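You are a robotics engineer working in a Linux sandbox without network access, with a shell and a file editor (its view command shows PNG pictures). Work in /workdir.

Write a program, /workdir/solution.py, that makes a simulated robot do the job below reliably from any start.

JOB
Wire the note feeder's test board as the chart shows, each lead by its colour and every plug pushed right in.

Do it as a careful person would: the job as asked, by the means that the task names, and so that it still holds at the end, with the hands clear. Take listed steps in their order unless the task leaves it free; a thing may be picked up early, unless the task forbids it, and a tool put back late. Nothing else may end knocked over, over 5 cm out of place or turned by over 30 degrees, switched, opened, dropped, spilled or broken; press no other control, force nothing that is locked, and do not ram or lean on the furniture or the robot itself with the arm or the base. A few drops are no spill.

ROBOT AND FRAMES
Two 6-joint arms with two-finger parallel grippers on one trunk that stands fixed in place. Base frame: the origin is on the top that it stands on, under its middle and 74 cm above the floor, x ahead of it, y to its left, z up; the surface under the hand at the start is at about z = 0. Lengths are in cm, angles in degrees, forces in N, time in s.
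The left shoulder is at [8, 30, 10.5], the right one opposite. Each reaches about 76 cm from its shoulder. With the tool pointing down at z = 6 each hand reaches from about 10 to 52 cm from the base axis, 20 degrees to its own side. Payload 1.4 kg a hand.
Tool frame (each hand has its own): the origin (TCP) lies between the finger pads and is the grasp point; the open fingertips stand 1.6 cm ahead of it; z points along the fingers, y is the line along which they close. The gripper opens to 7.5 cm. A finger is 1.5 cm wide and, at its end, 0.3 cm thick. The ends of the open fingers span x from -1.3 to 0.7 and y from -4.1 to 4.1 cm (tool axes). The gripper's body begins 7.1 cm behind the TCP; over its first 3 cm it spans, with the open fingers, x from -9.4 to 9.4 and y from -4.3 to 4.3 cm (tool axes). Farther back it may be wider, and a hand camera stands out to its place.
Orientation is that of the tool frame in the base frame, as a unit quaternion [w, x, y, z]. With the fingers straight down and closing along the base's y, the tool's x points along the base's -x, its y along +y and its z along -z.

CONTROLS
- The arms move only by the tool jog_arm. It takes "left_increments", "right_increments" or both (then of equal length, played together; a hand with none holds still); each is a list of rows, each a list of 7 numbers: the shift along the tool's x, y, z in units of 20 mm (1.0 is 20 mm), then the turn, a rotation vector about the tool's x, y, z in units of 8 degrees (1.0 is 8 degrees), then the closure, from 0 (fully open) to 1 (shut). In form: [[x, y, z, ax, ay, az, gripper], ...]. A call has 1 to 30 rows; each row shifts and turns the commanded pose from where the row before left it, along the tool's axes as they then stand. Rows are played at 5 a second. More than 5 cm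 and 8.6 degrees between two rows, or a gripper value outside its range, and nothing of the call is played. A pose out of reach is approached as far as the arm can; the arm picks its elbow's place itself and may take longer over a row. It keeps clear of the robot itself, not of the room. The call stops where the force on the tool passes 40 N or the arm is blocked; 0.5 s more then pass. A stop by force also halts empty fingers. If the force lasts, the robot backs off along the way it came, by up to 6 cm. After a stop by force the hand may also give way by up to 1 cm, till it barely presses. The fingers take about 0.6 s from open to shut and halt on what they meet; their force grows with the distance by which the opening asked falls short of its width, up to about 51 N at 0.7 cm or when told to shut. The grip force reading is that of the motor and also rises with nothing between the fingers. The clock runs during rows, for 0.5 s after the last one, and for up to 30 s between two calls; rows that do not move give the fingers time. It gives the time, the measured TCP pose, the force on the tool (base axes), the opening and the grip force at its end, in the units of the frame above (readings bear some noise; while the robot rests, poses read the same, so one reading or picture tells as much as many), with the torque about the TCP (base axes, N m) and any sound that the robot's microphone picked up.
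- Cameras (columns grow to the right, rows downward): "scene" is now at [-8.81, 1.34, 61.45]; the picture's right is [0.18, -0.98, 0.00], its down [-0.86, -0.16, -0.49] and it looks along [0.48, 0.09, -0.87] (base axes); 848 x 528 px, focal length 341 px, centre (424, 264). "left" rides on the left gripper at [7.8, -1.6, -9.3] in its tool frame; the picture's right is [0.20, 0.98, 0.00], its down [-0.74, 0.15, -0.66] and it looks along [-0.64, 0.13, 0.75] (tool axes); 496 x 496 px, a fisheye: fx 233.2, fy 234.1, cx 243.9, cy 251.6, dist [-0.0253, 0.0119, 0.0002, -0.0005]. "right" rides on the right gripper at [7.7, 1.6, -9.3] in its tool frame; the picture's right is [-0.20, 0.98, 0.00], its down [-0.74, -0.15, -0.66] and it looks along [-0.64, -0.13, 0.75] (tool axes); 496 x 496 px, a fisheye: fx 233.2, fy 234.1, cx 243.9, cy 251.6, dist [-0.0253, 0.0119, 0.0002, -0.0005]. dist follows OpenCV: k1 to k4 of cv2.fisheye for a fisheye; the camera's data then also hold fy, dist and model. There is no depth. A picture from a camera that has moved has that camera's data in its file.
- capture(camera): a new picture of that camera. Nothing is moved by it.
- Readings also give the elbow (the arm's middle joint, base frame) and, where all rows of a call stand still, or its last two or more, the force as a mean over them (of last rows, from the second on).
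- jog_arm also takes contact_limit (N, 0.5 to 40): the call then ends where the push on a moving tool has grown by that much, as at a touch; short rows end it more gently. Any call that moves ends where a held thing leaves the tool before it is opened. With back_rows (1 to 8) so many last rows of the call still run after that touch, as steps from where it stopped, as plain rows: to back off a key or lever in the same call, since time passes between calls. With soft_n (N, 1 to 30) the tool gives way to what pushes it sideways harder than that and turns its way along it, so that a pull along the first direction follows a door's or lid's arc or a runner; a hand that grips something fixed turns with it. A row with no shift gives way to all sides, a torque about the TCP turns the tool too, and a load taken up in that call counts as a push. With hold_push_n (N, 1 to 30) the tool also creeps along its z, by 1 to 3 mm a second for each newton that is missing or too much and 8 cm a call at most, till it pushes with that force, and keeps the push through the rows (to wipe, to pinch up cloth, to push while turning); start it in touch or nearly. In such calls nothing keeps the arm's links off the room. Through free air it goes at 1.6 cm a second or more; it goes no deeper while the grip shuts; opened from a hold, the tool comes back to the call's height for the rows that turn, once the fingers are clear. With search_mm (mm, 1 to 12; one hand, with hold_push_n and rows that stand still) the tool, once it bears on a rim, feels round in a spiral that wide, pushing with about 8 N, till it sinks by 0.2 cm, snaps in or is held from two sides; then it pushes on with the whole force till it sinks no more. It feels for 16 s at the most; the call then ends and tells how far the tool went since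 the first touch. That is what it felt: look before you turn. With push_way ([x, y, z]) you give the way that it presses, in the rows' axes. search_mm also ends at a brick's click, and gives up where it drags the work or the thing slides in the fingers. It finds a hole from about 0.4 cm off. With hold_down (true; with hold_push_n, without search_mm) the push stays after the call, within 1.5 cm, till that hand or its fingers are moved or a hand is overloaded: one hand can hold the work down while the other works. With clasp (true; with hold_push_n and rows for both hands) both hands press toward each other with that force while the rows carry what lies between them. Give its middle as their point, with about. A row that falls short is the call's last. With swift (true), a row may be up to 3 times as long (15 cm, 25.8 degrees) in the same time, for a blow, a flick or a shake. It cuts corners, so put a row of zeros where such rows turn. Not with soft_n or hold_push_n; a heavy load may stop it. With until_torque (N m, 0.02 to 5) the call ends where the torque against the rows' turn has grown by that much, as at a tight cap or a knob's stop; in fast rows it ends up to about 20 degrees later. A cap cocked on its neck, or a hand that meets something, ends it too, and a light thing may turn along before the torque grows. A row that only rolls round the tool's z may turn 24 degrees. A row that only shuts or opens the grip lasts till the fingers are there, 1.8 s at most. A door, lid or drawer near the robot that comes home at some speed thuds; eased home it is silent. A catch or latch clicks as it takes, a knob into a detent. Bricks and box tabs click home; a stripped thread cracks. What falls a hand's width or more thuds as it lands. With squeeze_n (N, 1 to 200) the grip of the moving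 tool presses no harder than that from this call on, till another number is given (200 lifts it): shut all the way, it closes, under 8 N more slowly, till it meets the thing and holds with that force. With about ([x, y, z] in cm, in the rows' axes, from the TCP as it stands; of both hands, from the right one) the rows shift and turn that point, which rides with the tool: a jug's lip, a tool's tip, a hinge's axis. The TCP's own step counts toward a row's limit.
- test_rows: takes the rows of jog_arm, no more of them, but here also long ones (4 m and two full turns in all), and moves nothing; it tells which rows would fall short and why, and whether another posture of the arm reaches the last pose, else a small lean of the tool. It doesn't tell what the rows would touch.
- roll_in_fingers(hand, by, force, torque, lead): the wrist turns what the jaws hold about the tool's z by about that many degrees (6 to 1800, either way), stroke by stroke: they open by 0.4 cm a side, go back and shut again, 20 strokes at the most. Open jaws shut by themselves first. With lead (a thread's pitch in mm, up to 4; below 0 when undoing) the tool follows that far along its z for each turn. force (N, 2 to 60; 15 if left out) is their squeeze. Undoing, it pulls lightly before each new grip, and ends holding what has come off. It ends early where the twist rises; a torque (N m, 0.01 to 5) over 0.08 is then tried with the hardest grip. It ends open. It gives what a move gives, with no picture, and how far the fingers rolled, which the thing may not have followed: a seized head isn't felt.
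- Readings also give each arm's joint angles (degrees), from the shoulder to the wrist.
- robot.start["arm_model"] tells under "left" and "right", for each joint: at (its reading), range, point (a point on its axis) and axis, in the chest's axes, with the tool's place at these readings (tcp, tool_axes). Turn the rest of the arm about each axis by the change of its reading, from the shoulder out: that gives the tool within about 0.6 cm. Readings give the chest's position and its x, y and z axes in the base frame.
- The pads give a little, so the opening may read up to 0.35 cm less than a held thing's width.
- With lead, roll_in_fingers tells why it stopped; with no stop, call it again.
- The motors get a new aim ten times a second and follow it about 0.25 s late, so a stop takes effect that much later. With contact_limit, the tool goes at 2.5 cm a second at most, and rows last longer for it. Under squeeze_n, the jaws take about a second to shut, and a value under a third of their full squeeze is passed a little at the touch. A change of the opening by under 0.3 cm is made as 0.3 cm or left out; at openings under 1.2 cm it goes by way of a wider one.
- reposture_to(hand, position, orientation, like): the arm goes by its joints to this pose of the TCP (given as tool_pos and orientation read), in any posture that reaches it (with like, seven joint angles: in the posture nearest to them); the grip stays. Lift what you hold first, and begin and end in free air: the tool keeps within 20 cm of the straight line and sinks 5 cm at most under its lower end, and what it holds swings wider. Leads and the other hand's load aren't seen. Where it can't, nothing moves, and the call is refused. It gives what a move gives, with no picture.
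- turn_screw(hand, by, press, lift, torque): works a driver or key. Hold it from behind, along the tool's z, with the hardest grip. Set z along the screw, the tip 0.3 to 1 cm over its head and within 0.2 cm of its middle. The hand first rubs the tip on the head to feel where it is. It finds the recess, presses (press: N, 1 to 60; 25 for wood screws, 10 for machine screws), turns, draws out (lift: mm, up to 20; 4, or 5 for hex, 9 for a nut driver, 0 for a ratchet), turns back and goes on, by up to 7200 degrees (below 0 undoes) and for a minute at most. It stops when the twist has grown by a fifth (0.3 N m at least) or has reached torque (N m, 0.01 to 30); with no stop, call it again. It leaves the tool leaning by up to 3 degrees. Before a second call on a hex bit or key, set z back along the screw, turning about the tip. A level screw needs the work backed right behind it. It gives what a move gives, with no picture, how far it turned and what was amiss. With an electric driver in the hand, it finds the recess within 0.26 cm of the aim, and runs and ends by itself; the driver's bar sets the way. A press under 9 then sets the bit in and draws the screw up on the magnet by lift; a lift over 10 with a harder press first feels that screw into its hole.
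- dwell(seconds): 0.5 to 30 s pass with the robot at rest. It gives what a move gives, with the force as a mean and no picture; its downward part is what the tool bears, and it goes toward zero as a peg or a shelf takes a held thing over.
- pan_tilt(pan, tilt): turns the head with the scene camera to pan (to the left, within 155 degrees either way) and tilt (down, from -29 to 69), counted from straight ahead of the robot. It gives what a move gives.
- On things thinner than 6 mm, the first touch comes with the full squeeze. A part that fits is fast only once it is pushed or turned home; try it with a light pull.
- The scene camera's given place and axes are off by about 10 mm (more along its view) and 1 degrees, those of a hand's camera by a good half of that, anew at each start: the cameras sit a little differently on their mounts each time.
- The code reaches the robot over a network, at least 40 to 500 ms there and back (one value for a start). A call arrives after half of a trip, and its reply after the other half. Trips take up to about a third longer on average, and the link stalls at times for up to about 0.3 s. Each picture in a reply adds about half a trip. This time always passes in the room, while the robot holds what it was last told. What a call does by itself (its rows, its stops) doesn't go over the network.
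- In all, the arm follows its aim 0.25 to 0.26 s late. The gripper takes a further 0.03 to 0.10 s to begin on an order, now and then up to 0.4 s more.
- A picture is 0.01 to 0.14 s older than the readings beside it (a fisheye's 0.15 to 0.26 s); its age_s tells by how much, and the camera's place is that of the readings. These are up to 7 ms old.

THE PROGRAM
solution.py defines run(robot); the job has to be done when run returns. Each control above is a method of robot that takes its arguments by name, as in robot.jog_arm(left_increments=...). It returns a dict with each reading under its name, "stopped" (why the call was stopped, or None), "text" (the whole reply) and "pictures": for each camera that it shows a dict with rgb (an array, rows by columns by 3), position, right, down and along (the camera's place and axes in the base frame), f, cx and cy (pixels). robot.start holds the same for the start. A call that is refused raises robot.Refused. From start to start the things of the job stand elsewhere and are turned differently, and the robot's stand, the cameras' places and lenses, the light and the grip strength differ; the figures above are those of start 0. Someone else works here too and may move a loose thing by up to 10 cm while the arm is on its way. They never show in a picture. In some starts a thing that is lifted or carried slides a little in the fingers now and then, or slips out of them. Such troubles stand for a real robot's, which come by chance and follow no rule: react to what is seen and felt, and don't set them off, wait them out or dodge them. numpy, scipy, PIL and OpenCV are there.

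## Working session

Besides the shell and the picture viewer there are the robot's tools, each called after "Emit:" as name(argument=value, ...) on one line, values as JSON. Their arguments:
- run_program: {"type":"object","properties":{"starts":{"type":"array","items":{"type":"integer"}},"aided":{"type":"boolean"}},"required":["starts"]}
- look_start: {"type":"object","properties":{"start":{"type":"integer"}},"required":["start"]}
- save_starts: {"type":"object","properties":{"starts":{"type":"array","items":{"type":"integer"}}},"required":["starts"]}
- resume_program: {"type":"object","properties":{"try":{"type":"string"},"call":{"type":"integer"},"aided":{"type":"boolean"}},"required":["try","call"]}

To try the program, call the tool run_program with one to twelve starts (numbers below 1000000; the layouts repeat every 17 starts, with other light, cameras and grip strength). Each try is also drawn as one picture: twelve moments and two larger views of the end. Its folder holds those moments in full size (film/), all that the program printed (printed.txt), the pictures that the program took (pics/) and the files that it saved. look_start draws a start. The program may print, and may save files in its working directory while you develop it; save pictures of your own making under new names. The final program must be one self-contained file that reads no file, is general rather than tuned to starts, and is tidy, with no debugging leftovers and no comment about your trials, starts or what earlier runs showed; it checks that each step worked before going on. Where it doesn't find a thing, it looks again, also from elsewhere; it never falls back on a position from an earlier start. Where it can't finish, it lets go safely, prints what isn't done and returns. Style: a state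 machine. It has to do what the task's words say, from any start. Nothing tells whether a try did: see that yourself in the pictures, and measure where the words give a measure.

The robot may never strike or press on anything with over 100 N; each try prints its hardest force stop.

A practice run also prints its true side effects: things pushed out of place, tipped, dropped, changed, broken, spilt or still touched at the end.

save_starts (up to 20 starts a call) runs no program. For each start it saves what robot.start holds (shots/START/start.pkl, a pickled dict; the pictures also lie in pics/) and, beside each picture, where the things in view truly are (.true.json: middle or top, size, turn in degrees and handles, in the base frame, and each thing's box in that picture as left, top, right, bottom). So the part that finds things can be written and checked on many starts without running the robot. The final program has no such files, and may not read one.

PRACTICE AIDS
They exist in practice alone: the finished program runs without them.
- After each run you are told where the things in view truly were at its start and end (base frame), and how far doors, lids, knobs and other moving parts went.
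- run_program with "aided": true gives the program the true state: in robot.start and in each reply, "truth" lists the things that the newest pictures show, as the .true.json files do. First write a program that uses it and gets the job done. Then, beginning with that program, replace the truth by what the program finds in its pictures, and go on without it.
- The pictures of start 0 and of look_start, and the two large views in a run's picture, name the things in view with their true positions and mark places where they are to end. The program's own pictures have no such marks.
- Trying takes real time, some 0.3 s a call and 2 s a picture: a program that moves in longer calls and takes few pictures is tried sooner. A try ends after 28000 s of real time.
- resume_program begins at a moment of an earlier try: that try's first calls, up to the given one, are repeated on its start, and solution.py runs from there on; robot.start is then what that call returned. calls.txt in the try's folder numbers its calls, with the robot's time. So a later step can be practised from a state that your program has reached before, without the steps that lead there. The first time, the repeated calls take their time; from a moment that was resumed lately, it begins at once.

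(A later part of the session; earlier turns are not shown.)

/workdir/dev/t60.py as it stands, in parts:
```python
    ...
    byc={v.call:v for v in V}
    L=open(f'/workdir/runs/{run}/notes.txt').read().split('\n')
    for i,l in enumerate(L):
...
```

Emit:
run_program(starts=[498,499,500,501,502,503,504,505,506,507,508,509], aided=true)

```text
start 498: the program ran to its end; ended at 1369 s after 801 calls; force stops 0; side effects: none; picture: runs/044_start498/film.png
truly, at the start (base frame, cm): red lead middle [23.9, 8.1, 0.3]; red plug middle [33.6, 7.9, 0.6], turned 66.0 degrees; red plug middle [32.7, 4.0, 0.6], turned -92.0 degrees; yellow lead middle [22.9, -1.4, 0.3]; yellow plug middle [32.5, 0.5, 0.6], turned 80.0 degrees; yellow plug middle [32.5, -3.5, 0.6], turned -88.0 degrees; blue lead middle [38.8, 49.7, 0.3]; blue plug middle [34.4, 58.5, 0.6], turned 175.0 degrees; blue plug middle [38.3, 59.3, 0.6], turned 19.0 degrees; black lead middle [22.3, -6.4, 0.3]; black plug middle [31.3, -10.0, 0.6], turned 52.0 degrees; black plug middle [29.1, -13.4, 0.6], turned -109.0 degrees; wiring chart middle [53.9, 30.0, 13.3], turned -95.0 degrees; test board middle [24.9, 32.5, 3.1], turned -94.0 degrees
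truly, at the end (base frame, cm): red lead middle [29.9, 41.8, 9.4]; red plug middle [22.0, 43.8, 5.8], turned 32.0 degrees; red plug middle [28.0, 43.5, 5.8], turned -13.0 degrees; yellow lead middle [26.0, 33.3, 11.4]; yellow plug middle [21.2, 25.8, 5.8], turned 86.0 degrees; yellow plug middle [21.8, 39.8, 5.8], turned -28.0 degrees; blue lead middle [24.8, 23.6, 13.8]; blue plug middle [27.0, 21.5, 5.8], turned 8.0 degrees; blue plug middle [21.0, 21.8, 5.8], turned -54.0 degrees; black lead middle [26.5, 33.2, 11.7]; black plug middle [27.8, 39.5, 5.8], turned 86.0 degrees; black plug middle [27.2, 25.5, 5.8], turned -105.0 degrees; test board middle [24.5, 32.7, 3.0], turned -93.0 degrees; wiring chart middle [53.9, 30.0, 13.3], turned -95.0 degrees; yellow t-shirt middle [41.6, 87.8, 3.2], its own corners (two of the hem, then the upper outer ends) [[42.0, 79.9, 0.1], [41.2, 87.1, 0.1], [51.4, 92.7, 0.1], [33.9, 82.3, 0.1]], the middle of its top edge [43.8, 96.2, 0.5], 20% lying open
All eight plugs are in.

start 499: the program ran to its end; ended at 1306 s after 805 calls; force stops 0; side effects: none; picture: runs/044_start499/film.png
truly, at the start (base frame, cm): red lead middle [28.3, 4.3, 0.3]; red plug middle [37.1, 8.5, 0.6], turned 94.0 degrees; red plug middle [38.1, 4.6, 0.6], turned -64.0 degrees; yellow lead middle [29.9, -2.0, 0.3]; yellow plug middle [39.2, 0.8, 0.6], turned 84.0 degrees; yellow plug middle [39.5, -3.2, 0.6], turned -75.0 degrees; blue lead middle [40.2, 61.8, 0.3]; blue plug middle [37.6, 71.2, 0.6], turned 173.0 degrees; blue plug middle [41.6, 71.4, 0.6], turned 15.0 degrees; black lead middle [26.6, -9.7, 0.3]; black plug middle [36.2, -8.3, 0.6], turned 76.0 degrees; black plug middle [36.0, -12.3, 0.6],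 turned -83.0 degrees; test board middle [30.5, 31.1, 3.0], turned -85.0 degrees; wiring chart middle [60.2, 29.9, 13.3], turned -85.0 degrees
truly, at the end (base frame, cm): red lead middle [34.2, 42.0, 12.1]; red plug middle [26.4, 41.8, 5.8], turned 31.0 degrees; red plug middle [32.4, 42.3, 5.8], turned -9.0 degrees; yellow lead middle [28.7, 31.2, 14.5]; yellow plug middle [28.1, 23.8, 5.8], turned 72.0 degrees; yellow plug middle [26.8, 37.8, 5.8], turned 55.0 degrees; blue lead middle [31.4, 22.5, 12.2]; blue plug middle [34.5, 20.4, 5.8], turned 9.0 degrees; blue plug middle [28.5, 19.9, 5.8], turned -90.0 degrees; black lead middle [32.3, 30.9, 13.9]; black plug middle [34.1, 24.4, 5.8], turned 99.0 degrees; black plug middle [32.8, 38.3, 5.8], turned 93.0 degrees; test board middle [30.5, 31.1, 3.0], turned -85.0 degrees; yellow t-shirt middle [46.6, 87.8, 3.2], its own corners (two of the hem, then the upper outer ends) [[47.0, 79.9, 0.1], [46.2, 87.1, 0.1], [56.4, 92.7, 0.1], [38.9, 82.3, 0.1]], the middle of its top edge [48.8, 96.2, 0.5], 20% lying open; wiring chart middle [60.2, 29.9, 13.3], turned -85.0 degrees
All eight plugs are in.

start 500: the program ran to its end; ended at 1556 s after 956 calls; force stops 3, the hardest at 40 N; side effects: none; picture: runs/044_start500/film.png
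truly, at the start (base frame, cm): red lead middle [26.0, 5.7, 0.4]; red plug middle [34.8, 10.0, 0.6], turned 92.0 degrees; red plug middle [35.7, 6.1, 0.6], turned -73.0 degrees; yellow lead middle [26.2, 0.6, 0.3]; yellow plug middle [36.0, 1.0, 0.6], turned 76.0 degrees; yellow plug middle [35.3, -2.9, 0.6], turned -89.0 degrees; blue lead middle [41.8, 48.2, 0.3]; blue plug middle [37.0, 56.7, 0.6], turned 2.0 degrees; blue plug middle [40.8, 58.0, 0.6], turned 156.0 degrees; black lead middle [37.3, -11.8, 0.3]; black plug middle [46.6, -8.9, 0.6], turned 84.0 degrees; black plug middle [47.0, -12.9, 0.6], turned -73.0 degrees; test board middle [32.3, 32.4, 3.1], turned -97.0 degrees; wiring chart middle [61.0, 30.3, 13.3], turned -91.0 degrees
truly, at the end (base frame, cm): red lead middle [36.4, 43.5, 12.8]; red plug middle [29.4, 44.1, 5.8], turned 120.0 degrees; red plug middle [35.4, 43.7, 5.8], turned 161.0 degrees; yellow lead middle [30.6, 33.4, 14.2]; yellow plug middle [28.0, 26.2, 5.8], turned 74.0 degrees; yellow plug middle [29.1, 40.1, 5.8], turned 49.0 degrees; blue lead middle [34.5, 22.4, 10.1]; blue plug middle [27.7, 22.2, 5.8], turned 38.0 degrees; blue plug middle [33.7, 21.7, 5.8], turned -27.0 degrees; black lead middle [38.4, 32.4, 10.3]; black plug middle [34.0, 25.7, 5.8], turned 108.0 degrees; black plug middle [35.1, 39.7, 5.8], turned 63.0 degrees; test board middle [31.5, 32.9, 3.0], turned -94.0 degrees; yellow t-shirt middle [46.6, 87.8, 3.2], its own corners (two of the hem, then the upper outer ends) [[47.0, 79.9, 0.1], [46.2, 87.1, 0.1], [56.4, 92.7, 0.1], [38.9, 82.3, 0.1]], the middle of its top edge [48.8, 96.2, 0.5], 20% lying open
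All eight plugs are in.

start 501: the program ran to its end; ended at 1311 s after 788 calls; force stops 0; side effects: none; picture: runs/044_start501/film.png
truly, at the start (base frame, cm): red lead middle [27.9, 5.3, 0.3]; red plug middle [37.5, 7.3, 0.6], turned 79.0 degrees; red plug middle [37.5, 3.3, 0.6], turned -81.0 degrees; yellow lead middle [28.0, -1.2, 0.3]; yellow plug middle [37.7, 2.0, 0.6], turned 86.0 degrees; yellow plug middle [37.5, -3.5, 0.6], turned -146.0 degrees; blue lead middle [47.9, 60.0, 0.3]; blue plug middle [43.2, 68.5, 0.6], turned -174.0 degrees; blue plug middle [47.1, 69.7, 0.6], turned 29.0 degrees; black lead middle [38.8, -3.4, 0.3]; black plug middle [48.5, -5.5, 0.6], turned 61.0 degrees; black plug middle [46.8, -9.1, 0.6], turned -61.0 degrees; test board middle [33.0, 29.2, 3.0], turned -96.0 degrees; wiring chart middle [59.5, 28.0, 13.3], turned -92.0 degrees
truly, at the end (base frame, cm): red lead middle [36.5, 43.6, 12.0]; red plug middle [31.3, 40.5, 5.8], turned 32.0 degrees; red plug middle [37.3, 39.8, 5.8], turned -14.0 degrees; yellow lead middle [31.1, 29.4, 14.4]; yellow plug middle [30.8, 36.5, 5.8], turned 176.0 degrees; yellow plug middle [29.3, 22.6, 5.8], turned -102.0 degrees; blue lead middle [31.8, 20.9, 12.6]; blue plug middle [34.8, 17.9, 5.8], turned 0.0 degrees; blue plug middle [28.8, 18.6, 5.8], turned -124.0 degrees; black lead middle [33.1, 28.9, 12.7]; black plug middle [35.3, 21.9, 5.8], turned 89.0 degrees; black plug middle [36.8, 35.8, 5.8], turned 70.0 degrees; test board middle [33.1, 29.2, 3.0], turned -96.0 degrees; yellow t-shirt middle [46.6, 87.8, 3.2], its own corners (two of the hem, then the upper outer ends) [[47.0, 79.9, 0.1], [46.2, 87.1, 0.1], [56.4, 92.7, 0.1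], [38.9, 82.3, 0.1]], the middle of its top edge [48.8, 96.2, 0.5], 20% lying open; wiring chart middle [59.5, 28.0, 13.3], turned -92.0 degrees
All eight plugs are in.

start 502: the program ran to its end; ended at 1497 s after 767 calls; force stops 0; side effects: none; picture: runs/044_start502/film.png
truly, at the start (base frame, cm): red lead middle [28.0, 6.3, 0.3]; red plug middle [37.4, 8.8, 0.6], turned 82.0 degrees; red plug middle [37.6, 4.8, 0.6], turned -76.0 degrees; yellow lead middle [28.7, -0.8, 0.3]; yellow plug middle [38.2, 1.4, 0.6], turned 80.0 degrees; yellow plug middle [38.2, -2.6, 0.6], turned -78.0 degrees; blue lead middle [48.7, 60.8, 0.3]; blue plug middle [41.9, 67.7, 0.6], turned -158.0 degrees; blue plug middle [45.2, 69.9, 0.6], turned 44.0 degrees; black lead middle [38.4, -8.4, 0.3]; black plug middle [47.7, -5.6, 0.6], turned 84.0 degrees; black plug middle [48.0, -9.5, 0.6], turned -74.0 degrees; test board middle [30.5, 30.3, 3.0], turned -94.0 degrees; wiring chart middle [61.4, 28.0, 13.3], turned -91.0 degrees
truly, at the end (base frame, cm): red lead middle [34.7, 43.8, 12.5]; red plug middle [28.3, 41.5, 5.8], turned 25.0 degrees; red plug middle [34.3, 41.0, 5.8], turned -21.0 degrees; yellow lead middle [28.7, 30.7, 14.5]; yellow plug middle [27.0, 23.5, 5.8], turned 75.0 degrees; yellow plug middle [28.0, 37.5, 5.8], turned 42.0 degrees; blue lead middle [29.8, 21.9, 12.0]; blue plug middle [32.7, 19.1, 5.8], turned -31.0 degrees; blue plug middle [26.7, 19.5, 5.8], turned -109.0 degrees; black lead middle [32.0, 29.9, 13.8]; black plug middle [33.0, 23.1, 5.8], turned 78.0 degrees; black plug middle [34.0, 37.1, 5.8], turned 56.0 degrees; test board middle [30.5, 30.3, 3.0], turned -94.0 degrees; yellow t-shirt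 middle [46.6, 87.8, 3.2], its own corners (two of the hem, then the upper outer ends) [[47.0, 79.9, 0.1], [46.2, 87.1, 0.1], [56.4, 92.7, 0.1], [38.9, 82.3, 0.1]], the middle of its top edge [48.8, 96.2, 0.5], 20% lying open
All eight plugs are in.

start 503: the program ran to its end; ended at 1428 s after 791 calls; force stops 0; side effects: none; picture: runs/044_start503/film.png
truly, at the start (base frame, cm): red lead middle [27.9, 5.3, 0.3]; red plug middle [37.5, 7.3, 0.6], turned 81.0 degrees; red plug middle [37.5, 3.3, 0.6], turned -80.0 degrees; yellow lead middle [27.9, -1.5, 0.3]; yellow plug middle [37.5, 0.5, 0.6], turned 81.0 degrees; yellow plug middle [37.5, -3.5, 0.6], turned -80.0 degrees; blue lead middle [33.7, 52.0, 0.3]; blue plug middle [33.8, 61.8, 0.6], turned 135.0 degrees; blue plug middle [37.7, 61.0, 0.6], turned 22.0 degrees; black lead middle [20.0, -9.2, 0.3]; black plug middle [29.1, -5.7, 0.6], turned 90.0 degrees; black plug middle [29.7, -9.6, 0.6], turned -71.0 degrees; test board middle [31.9, 29.7, 3.1], turned -104.0 degrees; wiring chart middle [59.2, 27.1, 13.3], turned -90.0 degrees
truly, at the end (base frame, cm): red lead middle [39.5, 39.7, 11.9]; red plug middle [31.8, 41.2, 5.8], turned 32.0 degrees; red plug middle [37.6, 39.7, 5.8], turned -25.0 degrees; yellow lead middle [29.1, 31.1, 14.5]; yellow plug middle [27.4, 23.8, 5.8], turned 60.0 degrees; yellow plug middle [30.9, 37.3, 5.8], turned 44.0 degrees; blue lead middle [30.8, 22.2, 10.9]; blue plug middle [32.3, 18.4, 5.8], turned -11.0 degrees; blue plug middle [26.5, 19.9, 5.8], turned -105.0 degrees; black lead middle [34.9, 29.7, 13.9]; black plug middle [33.2, 22.3, 5.8], turned 122.0 degrees; black plug middle [36.7, 35.8, 5.8], turned 62.0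 degrees; test board middle [32.0, 29.8, 3.0], turned -104.0 degrees; yellow t-shirt middle [46.6, 87.8, 3.2], its own corners (two of the hem, then the upper outer ends) [[47.0, 79.9, 0.1], [46.2, 87.1, 0.1], [56.4, 92.7, 0.1], [38.9, 82.3, 0.1]], the middle of its top edge [48.8, 96.2, 0.5], 20% lying open
All eight plugs are in.

start 504: the program ran to its end; ended at 1412 s after 793 calls; force stops 0; side effects: none; picture: runs/044_start504/film.png
truly, at the start (base frame, cm): red lead middle [20.0, -0.7, 0.3]; red plug middle [28.6, 3.8, 0.6], turned 95.0 degrees; red plug middle [29.7, 0.0, 0.6], turned -63.0 degrees; yellow lead middle [22.0, -7.2, 0.3]; yellow plug middle [31.3, -4.3, 0.6], turned 85.0 degrees; yellow plug middle [31.7, -8.2, 0.6], turned -73.0 degrees; blue lead middle [40.1, 44.3, 0.3]; blue plug middle [36.7, 53.5, 0.6], turned 159.0 degrees; blue plug middle [40.7, 54.0, 0.6], turned 14.0 degrees; black lead middle [25.0, -15.3, 0.3]; black plug middle [34.1, -11.8, 0.6], turned 88.0 degrees; black plug middle [34.7, -15.8, 0.6], turned -69.0 degrees; test board middle [29.9, 26.6, 3.0], turned -78.0 degrees; wiring chart middle [55.3, 25.3, 13.3], turned -89.0 degrees
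truly, at the end (base frame, cm): red lead middle [32.2, 35.9, 11.2]; red plug middle [24.8, 36.7, 5.8], turned 14.0 degrees; red plug middle [30.7, 38.0, 5.8], turned -12.0 degrees; yellow lead middle [26.2, 25.4, 13.0]; yellow plug middle [25.6, 32.8, 5.8], turned 66.0 degrees; yellow plug middle [28.4, 19.1, 5.8], turned -132.0 degrees; blue lead middle [33.3, 17.9, 13.1]; blue plug middle [35.1, 16.4, 5.8], turned 10.0 degrees; blue plug middle [29.2, 15.2, 5.8], turned -94.0 degrees; black lead middle [33.3, 27.2, 14.5]; black plug middle [34.3, 20.3, 5.8], turned 75.0 degrees; black plug middle [31.5, 34.0, 5.8], turned 50.0 degrees; test board middle [29.9, 26.6, 3.0], turned -78.0 degrees; yellow t-shirt middle [41.6, 82.8, 3.2], its own corners (two of the hem, then the upper outer ends) [[42.0, 74.9, 0.1], [41.2, 82.1, 0.1], [51.4, 87.7, 0.1], [33.9, 77.3, 0.1]], the middle of its top edge [43.8, 91.2, 0.5], 20% lying open; wiring chart middle [55.3, 25.3, 13.3], turned -89.0 degrees
All eight plugs are in.

start 505: the program ran to its end; ended at 1360 s after 823 calls; force stops 0; side effects: none; picture: runs/044_start505/film.png
truly, at the start (base frame, cm): red lead middle [25.2, -1.8, 0.3]; red plug middle [33.6, 3.1, 0.6], turned 101.0 degrees; red plug middle [34.9, -0.6, 0.6], turned -67.0 degrees; yellow lead middle [27.9, -6.7, 0.3]; yellow plug middle [37.5, -4.5, 0.6], turned 87.0 degrees; yellow plug middle [37.5, -8.5, 0.6], turned -82.0 degrees; blue lead middle [40.5, 52.2, 0.3]; blue plug middle [36.3, 61.0, 0.6], turned -178.0 degrees; blue plug middle [40.2, 61.9, 0.6], turned 25.0 degrees; black lead middle [34.9, -18.4, 0.3]; black plug middle [43.3, -13.4, 0.6], turned 98.0 degrees; black plug middle [44.6, -17.2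, 0.6], turned -59.0 degrees; test board middle [30.0, 26.2, 3.0], turned -100.0 degrees; wiring chart middle [59.5, 21.3, 13.3], turned -87.0 degrees
truly, at the end (base frame, cm): red lead middle [36.4, 34.6, 11.5]; red plug middle [29.0, 37.5, 5.8], turned 3.0 degrees; red plug middle [34.9, 36.5, 5.8], turned -29.0 degrees; yellow lead middle [31.4, 26.1, 12.5]; yellow plug middle [25.9, 19.8, 5.8], turned 50.0 degrees; yellow plug middle [28.3, 33.6, 5.8], turned -39.0 degrees; blue lead middle [27.9, 17.6, 12.3]; blue plug middle [31.1, 14.8, 5.8], turned -8.0 degrees; blue plug middle [25.2, 15.9, 5.8], turned -98.0 degrees; black lead middle [31.7, 26.3, 13.8]; black plug middle [31.8, 18.8, 5.8], turned 86.0 degrees; black plug middle [34.2, 32.6, 5.8], turned 47.0 degrees; test board middle [30.0, 26.2, 3.0], turned -100.0 degrees; yellow t-shirt middle [46.6, 82.8, 3.2], its own corners (two of the hem, then the upper outer ends) [[47.0, 74.9, 0.1], [46.2, 82.1, 0.1], [56.4, 87.7, 0.1], [38.9, 77.3, 0.1]], the middle of its top edge [48.8, 91.2, 0.5], 20% lying open
  return _methods._mean(a, axis=axis, dtype=dtype,
  ret = ret.dtype.type(ret / rcount)
All eight plugs are in.

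start 506: the program ran to its end; ended at 1288 s after 812 calls; force stops 0; side effects: none; picture: runs/044_start506/film.png
truly, at the start (base frame, cm): red lead middle [29.0, 6.6, 0.3]; red plug middle [38.4, 9.0, 0.6], turned 82.0 degrees; red plug middle [38.7, 5.0, 0.6], turned -69.0 degrees; yellow lead middle [27.3, 0.4, 0.3]; yellow plug middle [37.1, 1.4, 0.6], turned -27.0 degrees; yellow plug middle [36.6, -2.6, 0.6], turned -117.0 degrees; blue lead middle [36.8, 62.3, 0.3]; blue plug middle [36.3, 72.0, 0.6], turned 160.0 degrees; blue plug middle [40.3, 71.4, 0.6], turned 2.0 degrees; black lead middle [39.4, -3.6, 0.3]; black plug middle [49.1, -3.7, 0.6], turned 62.0 degrees; black plug middle [48.2, -7.6, 0.6], turned -87.0 degrees; test board middle [33.8, 31.6, 3.0], turned -76.0 degrees; wiring chart middle [60.9, 33.2, 13.3], turned -91.0 degrees
truly, at the end (base frame, cm): red lead middle [33.9, 43.8, 14.0]; red plug middle [28.2, 41.6, 5.8], turned 33.0 degrees; red plug middle [34.0, 43.0, 5.8], turned 6.0 degrees; yellow lead middle [31.9, 31.0, 14.6]; yellow plug middle [29.2, 37.7, 5.8], turned -126.0 degrees; yellow plug middle [32.6, 24.1, 5.8], turned -102.0 degrees; blue lead middle [38.3, 21.0, 8.8]; blue plug middle [39.4, 21.7, 5.8], turned 23.0 degrees; blue plug middle [33.6, 20.2, 5.8], turned -89.0 degrees; black lead middle [36.2, 32.4, 14.5]; black plug middle [38.4, 25.6, 5.8], turned 84.0 degrees; black plug middle [35.0, 39.1, 5.8], turned 61.0 degrees; test board middle [33.8, 31.6, 3.0], turned -76.0 degrees; wiring chart middle [60.9, 33.2, 13.3], turned -91.0 degrees; yellow t-shirt middle [46.6, 87.8, 3.2], its own corners (two of the hem, then the upper outer ends) [[47.0, 79.9, 0.1], [46.2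, 87.1, 0.1], [56.4, 92.7, 0.1], [38.9, 82.3, 0.1]], the middle of its top edge [48.8, 96.2, 0.5], 20% lying open
All eight plugs are in.

start 507: the program ran to its end; ended at 1432 s after 808 calls; force stops 0; side effects: none; picture: runs/044_start507/film.png
truly, at the start (base frame, cm): red lead middle [24.5, 1.0, 0.3]; red plug middle [34.1, 2.8, 0.6], turned 76.0 degrees; red plug middle [34.0, -1.2, 0.6], turned -79.0 degrees; yellow lead middle [27.5, -6.7, 0.3]; yellow plug middle [37.0, -4.3, 0.6], turned -103.0 degrees; yellow plug middle [37.1, -8.3, 0.6], turned 170.0 degrees; blue lead middle [40.8, 46.3, 0.3]; blue plug middle [38.8, 55.9, 0.6], turned 177.0 degrees; blue plug middle [42.9, 56.1, 0.6], turned 179.0 degrees; black lead middle [34.9, -7.1, 0.3]; black plug middle [44.1, -10.8, 0.6], turned -123.0 degrees; black plug middle [41.7, -14.1, 0.6], turned -123.0 degrees; test board middle [31.8, 24.9, 3.1], turned -101.0 degrees; wiring chart middle [59.1, 23.8, 13.3], turned -89.0 degrees
truly, at the end (base frame, cm): red lead middle [37.8, 37.6, 12.3]; red plug middle [31.0, 36.3, 5.8], turned -4.0 degrees; red plug middle [36.9, 35.1, 5.8], turned -32.0 degrees; yellow lead middle [32.4, 25.6, 12.9]; yellow plug middle [27.6, 18.6, 5.8], turned 177.0 degrees; yellow plug middle [30.2, 32.3, 5.8], turned -98.0 degrees; blue lead middle [31.6, 17.1, 11.9]; blue plug middle [32.7, 13.5, 5.8], turned -11.0 degrees; blue plug middle [26.8, 14.7, 5.8], turned -108.0 degrees; black lead middle [31.9, 25.7, 12.5]; black plug middle [33.4, 17.5, 5.8], turned 83.0 degrees; black plug middle [36.1, 31.2, 5.8], turned 73.0 degrees; test board middle [31.8, 24.9, 3.0], turned -101.0 degrees; yellow t-shirt middle [46.6, 82.8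, 3.2], its own corners (two of the hem, then the upper outer ends) [[47.0, 74.9, 0.1], [46.2, 82.1, 0.1], [56.4, 87.7, 0.1], [38.9, 77.3, 0.1]], the middle of its top edge [48.8, 91.2, 0.5], 20% lying open
All eight plugs are in.

start 508: the program ran to its end; ended at 1388 s after 794 calls; force stops 0; side effects: none; picture: runs/044_start508/film.png
truly, at the start (base frame, cm): red lead middle [24.1, 9.3, 0.3]; red plug middle [33.8, 10.3, 0.6], turned 73.0 degrees; red plug middle [33.4, 6.3, 0.6], turned -85.0 degrees; yellow lead middle [24.4, -2.6, 0.3]; yellow plug middle [33.3, 1.2, 0.6], turned 83.0 degrees; yellow plug middle [34.1, -2.8, 0.6], turned -174.0 degrees; blue lead middle [42.7, 57.7, 0.3]; blue plug middle [36.3, 65.0, 0.6], turned -162.0 degrees; blue plug middle [39.7, 67.0, 0.6], turned 41.0 degrees; black lead middle [35.0, -3.1, 0.3]; black plug middle [41.9, 3.7, 0.6], turned 107.0 degrees; black plug middle [44.0, 0.3, 0.6], turned -44.0 degrees; test board middle [32.9, 32.3, 3.0], turned -82.0 degrees; wiring chart middle [59.8, 26.1, 13.3], turned -90.0 degrees
truly, at the end (base frame, cm): red lead middle [36.5, 42.1, 10.7]; red plug middle [28.3, 42.7, 5.8], turned 37.0 degrees; red plug middle [34.3, 43.6, 5.8], turned -5.0 degrees; yellow lead middle [30.2, 31.9, 14.6]; yellow plug middle [28.9, 38.8, 5.8], turned -133.0 degrees; yellow plug middle [31.0, 24.9, 5.8], turned -103.0 degrees; blue lead middle [33.7, 23.6, 12.4]; blue plug middle [37.5, 21.9, 5.8], turned 8.0 degrees; blue plug middle [31.6, 21.0, 5.8], turned -90.0 degrees; black lead middle [34.8, 33.0, 14.3]; black plug middle [36.9, 25.8, 5.8], turned 73.0 degrees; black plug middle [34.9, 39.7, 5.8], turned 91.0 degrees; test board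 middle [32.9, 32.3, 3.0], turned -81.0 degrees; yellow t-shirt middle [46.6, 87.8, 3.2], its own corners (two of the hem, then the upper outer ends) [[47.0, 79.9, 0.1], [46.2, 87.1, 0.1], [56.4, 92.7, 0.1], [38.9, 82.3, 0.1]], the middle of its top edge [48.8, 96.2, 0.5], 20% lying open
All eight plugs are in.

start 509: the program ran to its end; ended at 1428 s after 794 calls; force stops 5, the hardest at 46 N; side effects: none; picture: runs/044_start509/film.png
truly, at the start (base frame, cm): red lead middle [23.3, 5.6, 0.3]; red plug middle [32.6, 8.5, 0.6], turned 85.0 degrees; red plug middle [33.0, 4.5, 0.6], turned -75.0 degrees; yellow lead middle [27.9, -1.5, 0.3]; yellow plug middle [37.5, 0.5, 0.6], turned 86.0 degrees; yellow plug middle [37.5, -3.5, 0.6], turned -79.0 degrees; blue lead middle [38.7, 53.1, 0.3]; blue plug middle [43.1, 61.9, 0.6], turned 108.0 degrees; blue plug middle [46.3, 59.4, 0.6], turned 63.0 degrees; black lead middle [36.9, 0.6, 0.3]; black plug middle [46.4, 2.8, 0.6], turned -84.0 degrees; black plug middle [46.5, -1.2, 0.6], turned -86.0 degrees; test board middle [30.8, 33.4, 3.1], turned -92.0 degrees; wiring chart middle [59.2, 31.0, 13.3], turned -88.0 degrees
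truly, at the end (base frame, cm): red lead middle [35.8, 42.0, 9.0]; red plug middle [28.2, 44.5, 5.8], turned 33.0 degrees; red plug middle [34.2, 44.3, 5.8], turned -19.0 degrees; yellow lead middle [28.5, 33.9, 14.3]; yellow plug middle [27.6, 26.5, 5.8], turned 85.0 degrees; yellow plug middle [28.1, 40.5, 5.8], turned 60.0 degrees; blue lead middle [30.5, 25.1, 11.5]; blue plug middle [33.5, 22.3, 5.8], turned 1.0 degrees; blue plug middle [27.5, 22.5, 5.8], turned -70.0 degrees; black lead middle [31.9, 33.4, 13.5]; black plug middle [33.6, 26.3, 5.8], turned 94.0 degrees; black plug middle [34.1, 40.3, 5.8], turned 93.0 degrees; test board middle [30.8, 33.4, 3.0], turned -92.0 degrees; wiring chart middle [59.2, 31.0, 13.3], turned -88.0 degrees; yellow t-shirt middle [46.6, 87.8, 3.2], its own corners (two of the hem, then the upper outer ends) [[47.0, 79.9, 0.1], [46.2, 87.1, 0.1], [56.4, 92.7, 0.1], [38.9, 82.3, 0.1]], the middle of its top edge [48.8, 96.2, 0.5], 20% lying open
All eight plugs are in.
```

```bash
cd /workdir; grep -H "SETBACK\|!! \|moved\|rake" runs/044_*/notes.txt | cut -c1-200 | sed 's/runs.044_start//; s/notes.txt//'; echo; grep -h "    cord" runs/044_*/notes.txt | grep -o "'[a-z]*': [0-9.]*" | awk '$2>0.3' | sort | uniq -c; grep -H "calibrated" runs/044_*/notes.txt | cut -c1-75 | sed 's/runs.044_start//; s/notes.txt//'; grep -h "STATE" runs/044_*/notes.txt | awk '{print $2}' | sort | uniq -c
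```

```text
500/:!! stopped stopped in row 3 (left hand): the force on the tool passed its limit at 40 N (the readings are from after the stop); the commanded pose is now the measured one
500/:!! stopped stopped in row 4 (left hand): the force on the tool passed its limit at 40 N (the readings are from after the stop); the commanded pose is now the measured one
500/:!! stopped stopped in row 3 (left hand): the force on the tool passed its limit at 40 N (the readings are from after the stop); the commanded pose is now the measured one
500/:SETBACK regrasp the left arm cannot reach [32.  12.1 20. ]
500/:SETBACK regrasp the left arm cannot reach [31.9 12.  20. ]
500/:STATE rake blue MOTOR + call 782 t 1293.5
500/:  rake [17.8   8.62] 0.3 -1
500/:STATE rake blue MOTOR + call 794 t 1313.6
500/:  rake [18.65  8.52] 0.1 -1
500/:STATE rake blue MOTOR + call 803 t 1329.4
500/:  rake [19.15  8.55] -0.1 -1
500/:STATE rake blue MOTOR + call 815 t 1350.8
500/:  rake [18.68  9.18] 0.3 -1
500/:STATE rake blue MOTOR + call 823 t 1366.5
500/:  rake [19.19  9.2 ] 0.3 -1
501/:!! reach ['left hand out of reach, approached as far as the arm can']
505/:SETBACK insert the pin does not enter socket SWITCH OUT
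506/:!! reach ['left hand out of reach, approached as far as the arm can']
506/:!! reach ['left hand out of reach, approached as far as the arm can']
507/:SETBACK pick the left hand shut to 0.0 cm, not on a plug's body
508/:!! reach ['left hand out of reach, approached as far as the arm can']
509/:!! stopped stopped in row 2 (left hand): the force on the tool passed its limit at 46 N (the readings are from after the stop); the commanded pose is now the measured one
509/:!! reach ['left hand out of reach, approached as far as the arm can']
509/:!! reach ['left hand out of reach, approached as far as the arm can']
509/:!! stopped stopped in row 3 (left hand): the force on the tool passed its limit at 41 N (the readings are from after the stop); the commanded pose is now the measured one
509/:!! stopped stopped in row 2 (left hand): the force on the tool passed its limit at 40 N (the readings are from after the stop); the commanded pose is now the measured one
509/:!! stopped stopped in row 3 (left hand): the force on the tool passed its limit at 45 N (the readings are from after the stop); the commanded pose is now the measured one
509/:!! stopped stopped in row 2 (left hand): the force on the tool passed its limit at 41 N (the readings are from after the stop); the commanded pose is now the measured one

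      1 'black': 0.31
      1 'black': 0.33
      1 'black': 0.35
      1 'black': 0.36
      1 'black': 0.38
      2 'black': 0.41
      1 'black': 0.44
      1 'black': 0.5
      2 'black': 0.53
      1 'black': 0.62
      1 'black': 0.63
      1 'black': 0.71
498/:  calibrated left 14 88 0.59 [-0.23 -0.17 -0.02
498/:  calibrated right 12 94 0.41 [ 0.46  0.3  -0.8
499/:  calibrated left 14 94 0.54 [-0.26 -0.44 -0.36
499/:  calibrated right 12 93 0.63 [-0.31  0.43  0.0
500/:  calibrated left 14 89 0.49 [-0.6   0.21  0.02
500/:  calibrated right 12 93 0.41 [-0.28  0.34 -0.6
501/:  calibrated left 14 92 0.57 [ 0.39  0.1   0.74
501/:  calibrated right 12 91 0.49 [ 0.13 -0.65 -0.3
502/:  calibrated left 14 89 0.6 [-0.14 -0.2  -0.48 
502/:  calibrated right 12 87 0.62 [-0.14  0.7   0.1
503/:  calibrated left 14 84 0.56 [ 0.76  0.17 -1.07
503/:  calibrated right 12 93 0.46 [ 0.22 -0.31 -0.1
504/:  calibrated left 14 98 0.65 [ 0.39 -0.42  0.37
504/:  calibrated right 12 83 0.59 [-1.01 -0.89  1.1
505/:  calibrated left 14 90 0.79 [-0.37  0.56  0.81
505/:  calibrated right 12 95 0.72 [ 0.16  0.05  0.1
506/:  calibrated left 14 89 0.6 [-0.12  0.11  0.2  
506/:  calibrated right 12 91 0.46 [-0.89 -0.18  1.2
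507/:  calibrated left 14 95 0.56 [ 1.   -0.   -0.61
507/:  calibrated right 12 96 0.71 [ 0.16  0.19  0.2
508/:  calibrated left 14 100 0.59 [-0.23 -0.14  0.3
508/:  calibrated right 12 89 0.63 [ 0.3   0.09 -0.5
509/:  calibrated left 14 84 0.6 [ 0.32  0.28 -0.38 
509/:  calibrated right 12 94 0.7 [-0.28 -0.08  1.07
     97 approach
     12 calibrate
    192 check
     97 clamp
      2 fetch
    212 find
     97 insert
    108 inspect
    104 pick
     12 plan
     98 present
      5 rake
      4 recover
     98 regrasp
     96 seat
     12 survey
```

```bash
cd /workdir; grep -n "" runs/044_start500/notes.txt | awk -F: '$1>0' | sed -n '/STATE present blue/,$p' | grep -v "observe\|settle\|push \|belief\|    board" | cut -d: -f2- | cut -c1-200 | head -120
```

```text
STATE present blue SWITCH IN call 645 t 1050.6
  swing [40.85 58.22  0.55] [29.74 -1.01  0.  ] [33.91  1.    0.  ]
  station [31.63  6.98 20.11] -95.59 [-0.76  0.07  0.64] [-0.27  0.12  0.05  0.33  0.23]
STATE clamp blue SWITCH IN call 651 t 1076.3
    load [-0.9  -0.    1.03] 172.78 0.04 width 1.1 quality 0.32 0.37
    clamped 0.2 [0.2 1.9 0. ] [ 0.9 -1.   1.1]
STATE regrasp blue SWITCH IN call 667 t 1094.9
SETBACK regrasp the left arm cannot reach [32.  12.1 20. ]
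STATE recover blue SWITCH IN call 671 t 1103.9
STATE regrasp blue SWITCH IN call 676 t 1112.1
SETBACK regrasp the left arm cannot reach [31.9 12.  20. ]
STATE recover blue SWITCH IN call 680 t 1120.9
STATE fetch blue SWITCH IN call 685 t 1128.8
STATE find blue SWITCH IN call 689 t 1137.3
  look_over left [27.35  2.47  0.  ] 693 {'blue': [([29.6, -1.3, 0.6], 1.81), ([24.4, -2.4, 0.6], 1.74), ([29.5, -0.0, 0.6], 1.28)]}
  look_over left [29.6  -1.25  0.63] 695 {'blue': [([29.5, -1.2, 0.6], 1.69), ([24.3, -2.4, 0.6], 1.67), ([29.4, 0.2, 0.6], 1.26)]}
STATE pick blue SWITCH IN call 695 t 1151.9
  pick left [29.54 -1.23  0.61] [ 0.08 -1.   -0.01] -1 0 179.59 cost 0.19 False
    down [0.07 0.05 0.1 ] [ 1.8 -0.9  6. ]
    load [-0.76  0.02  1.19] -179.81 -0.03 width 1.1 quality 0.26 0.25
STATE present blue SWITCH IN call 709 t 1171.1
  station [32.07  5.3  20.76] -100.82 [-0.75  0.14  0.65] [-0.19 -0.22  0.38 -0.04  0.19]
STATE clamp blue SWITCH IN call 710 t 1174.8
    load [-0.71  0.02  1.14] -179.09 -0.03 width 1.1 quality 0.45 0.45
    clamped 0.2 [-1.  -1.5  0.7] [ 1.1 -1.4  0.9]
STATE regrasp blue SWITCH IN call 721 t 1186.6
    load [0.07 0.01 1.16] 63.83 0.01 width 1.1 quality 0.57 0.56
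STATE approach blue SWITCH IN call 739 t 1212.8
  swing [28.89  6.75  0.67] [29.74 -1.01  0.  ] [33.91  1.    0.  ]
  approach 276.43 [ 18.99  -9.58 114.58  50.86  96.77  17.46]
STATE insert blue MOTOR + call 745 t 1233.0
    load [0.1  0.01 1.14] 62.69 0.01 width 1.1 quality 0.3 0.31
    hole [-0.24  0.55 -0.  ]
    peck [0.47 0.75 0.  ] depth 0.09 [ 0.  -0.3  9.3] truth (array([0.6 , 0.32, 3.9 ]), 3)
    miss [0.4  0.62 0.  ] True tilt [0.77 0.36] truth (array([-0.71,  0.43,  0.  ]), 1)
    peck [0.07 0.13 0.  ] depth 0.32 [-1.4 -0.3  5.9] truth (array([-0.71,  0.43,  0.  ]), 1)
    cord 751 {'blue': 0.0}
STATE seat blue MOTOR + call 751 t 1243.5
    eased [-0.08 -0.02 -1.41] [-2.8  1.2  2.3] advance 1.06
    truth (array([ 0.01,  0.08, -1.4 ]), 2)
    eased [-0.03  0.05 -1.5 ] [-1.7  0.8  2.7] advance 0.09
STATE check blue MOTOR + call 773 t 1278.6
    check 775 MOTOR + (array([-0.01,  0.02,  0.03]), np.float64(0.5673091020549974)) truth (array([ 0.02, -0.02, -1.4 ]), 1)
STATE find blue MOTOR + call 776 t 1281.8
  look_over left [30.27  1.84  0.  ] 778 {'blue': [([39.0, 14.7, 0.6], 1.6)]}
  look_over left [38.97 14.67  0.63] 780 {}
  look_over left [32.14  3.08  0.  ] 782 {'blue': [([39.0, 14.6, 0.6], 1.55)]}
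STATE pick blue MOTOR + call 782 t 1293.5
STATE rake blue MOTOR + call 782 t 1293.5
  rake [17.8   8.62] 0.3 -1
STATE find blue MOTOR + call 790 t 1306.8
  look_over left [38.97 14.64  0.  ] 792 {'blue': [([38.7, 13.5, 0.6], 1.53)]}
  look_over left [38.72 13.55  0.59] 794 {'blue': [([38.8, 13.8, 0.6], 1.58)]}
STATE pick blue MOTOR + call 794 t 1313.6
STATE rake blue MOTOR + call 794 t 1313.6
  rake [18.65  8.52] 0.1 -1
STATE find blue MOTOR + call 801 t 1326.7
  look_over left [38.78 13.81  0.  ] 803 {'blue': [([38.8, 13.3, 1.9], 1.76)]}
STATE pick blue MOTOR + call 803 t 1329.4
STATE rake blue MOTOR + call 803 t 1329.4
  rake [19.15  8.55] -0.1 -1
STATE find blue MOTOR + call 811 t 1343.5
  look_over left [38.76 13.3   0.  ] 813 {'blue': [([39.6, 13.9, 0.6], 1.74)]}
  look_over left [39.56 13.87  0.64] 815 {'blue': [([39.4, 13.7, 0.6], 1.83)]}
STATE pick blue MOTOR + call 815 t 1350.8
STATE rake blue MOTOR + call 815 t 1350.8
  rake [18.68  9.18] 0.3 -1
STATE find blue MOTOR + call 821 t 1363.5
  look_over left [39.44 13.71  0.  ] 823 {'blue': [([39.4, 13.2, 0.6], 1.73), ([35.0, 31.1, 3.3], 1.25)]}
STATE pick blue MOTOR + call 823 t 1366.5
STATE rake blue MOTOR + call 823 t 1366.5
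  rake [19.19  9.2 ] 0.3 -1
STATE find blue MOTOR + call 831 t 1380.8
  look_over left [39.4 13.2  0. ] 833 {'blue': [([37.5, 11.1, 1.9], 1.88), ([37.4, 11.2, 0.6], 1.75)]}
  look_over left [37.46 11.08  1.92] 835 {'blue': [([37.3, 11.1, 1.9], 1.84)]}
STATE pick blue MOTOR + call 835 t 1387.7
  pick left [37.3  11.12  1.92] [ 0.74 -0.44 -0.52] -1 0 140.87 cost 3.07 False
    down [-0.17  0.06 -0.16] [-0.2 -0.1  1.3]
    load [-1.07  0.    0.91] 159.79 -0.01 width 1.1 quality 0.23 0.24
STATE present blue MOTOR + call 847 t 1402.5
  station [31.73  8.53 24.1 ] -101.17 [-0.72  0.14  0.68] [-0.27  0.1   0.05 -0.43 -0.1 ]
STATE clamp blue MOTOR + call 848 t 1406.7
    load [-1.08  0.    0.9 ] 159.24 -0.01 width 1.1 quality 0.17 0.17
    clamped 0.2 [1.9 2.  0.7] [ 1.7 -0.3  1.7]
STATE regrasp blue MOTOR + call 863 t 1423.7
    load [0.35 0.   1.13] 63.88 -0.01 width 1.1 quality 0.55 0.55
STATE approach blue MOTOR + call 878 t 1445.9
  approach -74.16 [ 23.76 -21.01 122.35  57.73 103.3   31.  ]
STATE insert blue BUTTON OUT call 880 t 1452.7
    load [0.4  0.01 1.1 ] 64.85 -0.0 width 1.1 quality 0.3 0.29
    hole [ 0.1  -0.04 -0.  ]
    peck [0.45 0.76 0.  ] depth -0.09 [-0.4  0.4 11.1] truth (array([ 0.02,  5.98, -1.4 ]), 0)
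    miss [0.47 0.81 0.  ] True tilt [0.15 0.53] truth (array([-0.9,  0.5,  0. ]), 3)
    peck [-0.03 -0.05  0.  ] depth 0.36 [-0.4  1.2  4.7] truth (array([-0.9,  0.5,  0. ]), 3)
    cord 886 {'blue': 0.0}
STATE seat blue BUTTON OUT call 886 t 1462.8
    eased [-0.09  0.02 -1.14] [-1.9  0.1  2.4] advance 0.78
    truth (array([-0.07,  0.06, -1.1 ]), 2)
    eased [-0.01  0.   -1.46] [-1.5  1.1  1.7] advance 0.32
    truth (array([-0.07,  0.06, -1.4 ]), 1)
    eased [-0.06  0.05 -1.56] [-2.2 -0.8  2.3] advance 0.1
STATE check blue BUTTON OUT call 920 t 1511.9
    check 922 BUTTON OUT (array([ 0.  , -0.03, -0.09]), np.float64(0.563919756045847)) truth (array([-0.06, -0.04, -1.4 ]), 0)
STATE find blue BUTTON OUT call 923 t 1515.0
STATE inspect blue BUTTON OUT call 923 t 1515.0
STATE check blue BUTTON OUT call 923 t 1515.0
    check 926 BUTTON OUT (array([-0.03, -0.08, -0.1 ]), np.float64(0.5594853900793216)) truth (array([-0.06, -0.04, -1.4 ]), 0)
STATE find blue BUTTON OUT call 926 t 1518.8
STATE inspect blue BUTTON OUT call 926 t 1518.8
STATE check yellow BUTTON IN call 926 t 1518.8
    check 928 BUTTON IN (array([-0.02, -0.06, -0.33]), np.float64(0.4209672488826574)) truth (array([-0.07, -0.02, -1.4 ]), 0)
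STATE find yellow BUTTON IN call 928 t 1519.9
STATE inspect yellow BUTTON IN call 928 t 1519.9
STATE check yellow SWITCH OUT call 928 t 1519.9
    check 930 SWITCH OUT (array([-0.04, -0.09, -0.37]), np.float64(0.3036985990197443)) truth (array([-0.02,  0.1 , -1.4 ]), 0)
STATE find yellow SWITCH OUT call 931 t 1525.6
STATE inspect yellow SWITCH OUT call 931 t 1525.6
STATE check red SWITCH IN call 931 t 1525.6
    check 933 SWITCH IN (array([-0.02, -0.08, -0.48]), np.float64(0.447328362461901)) truth (array([-0.03,  0.12, -1.4 ]), 0)
STATE find red SWITCH IN call 934 t 1527.7
```

```bash
cd /workdir; python3 dev/pv.py 044_start500 775-836 -m left -c 5 -s 0.52
```

```text
[775, 778, 780, 782, 789, 792, 794, 800, 803, 810, 813, 815, 820, 823, 830, 833, 835]
```

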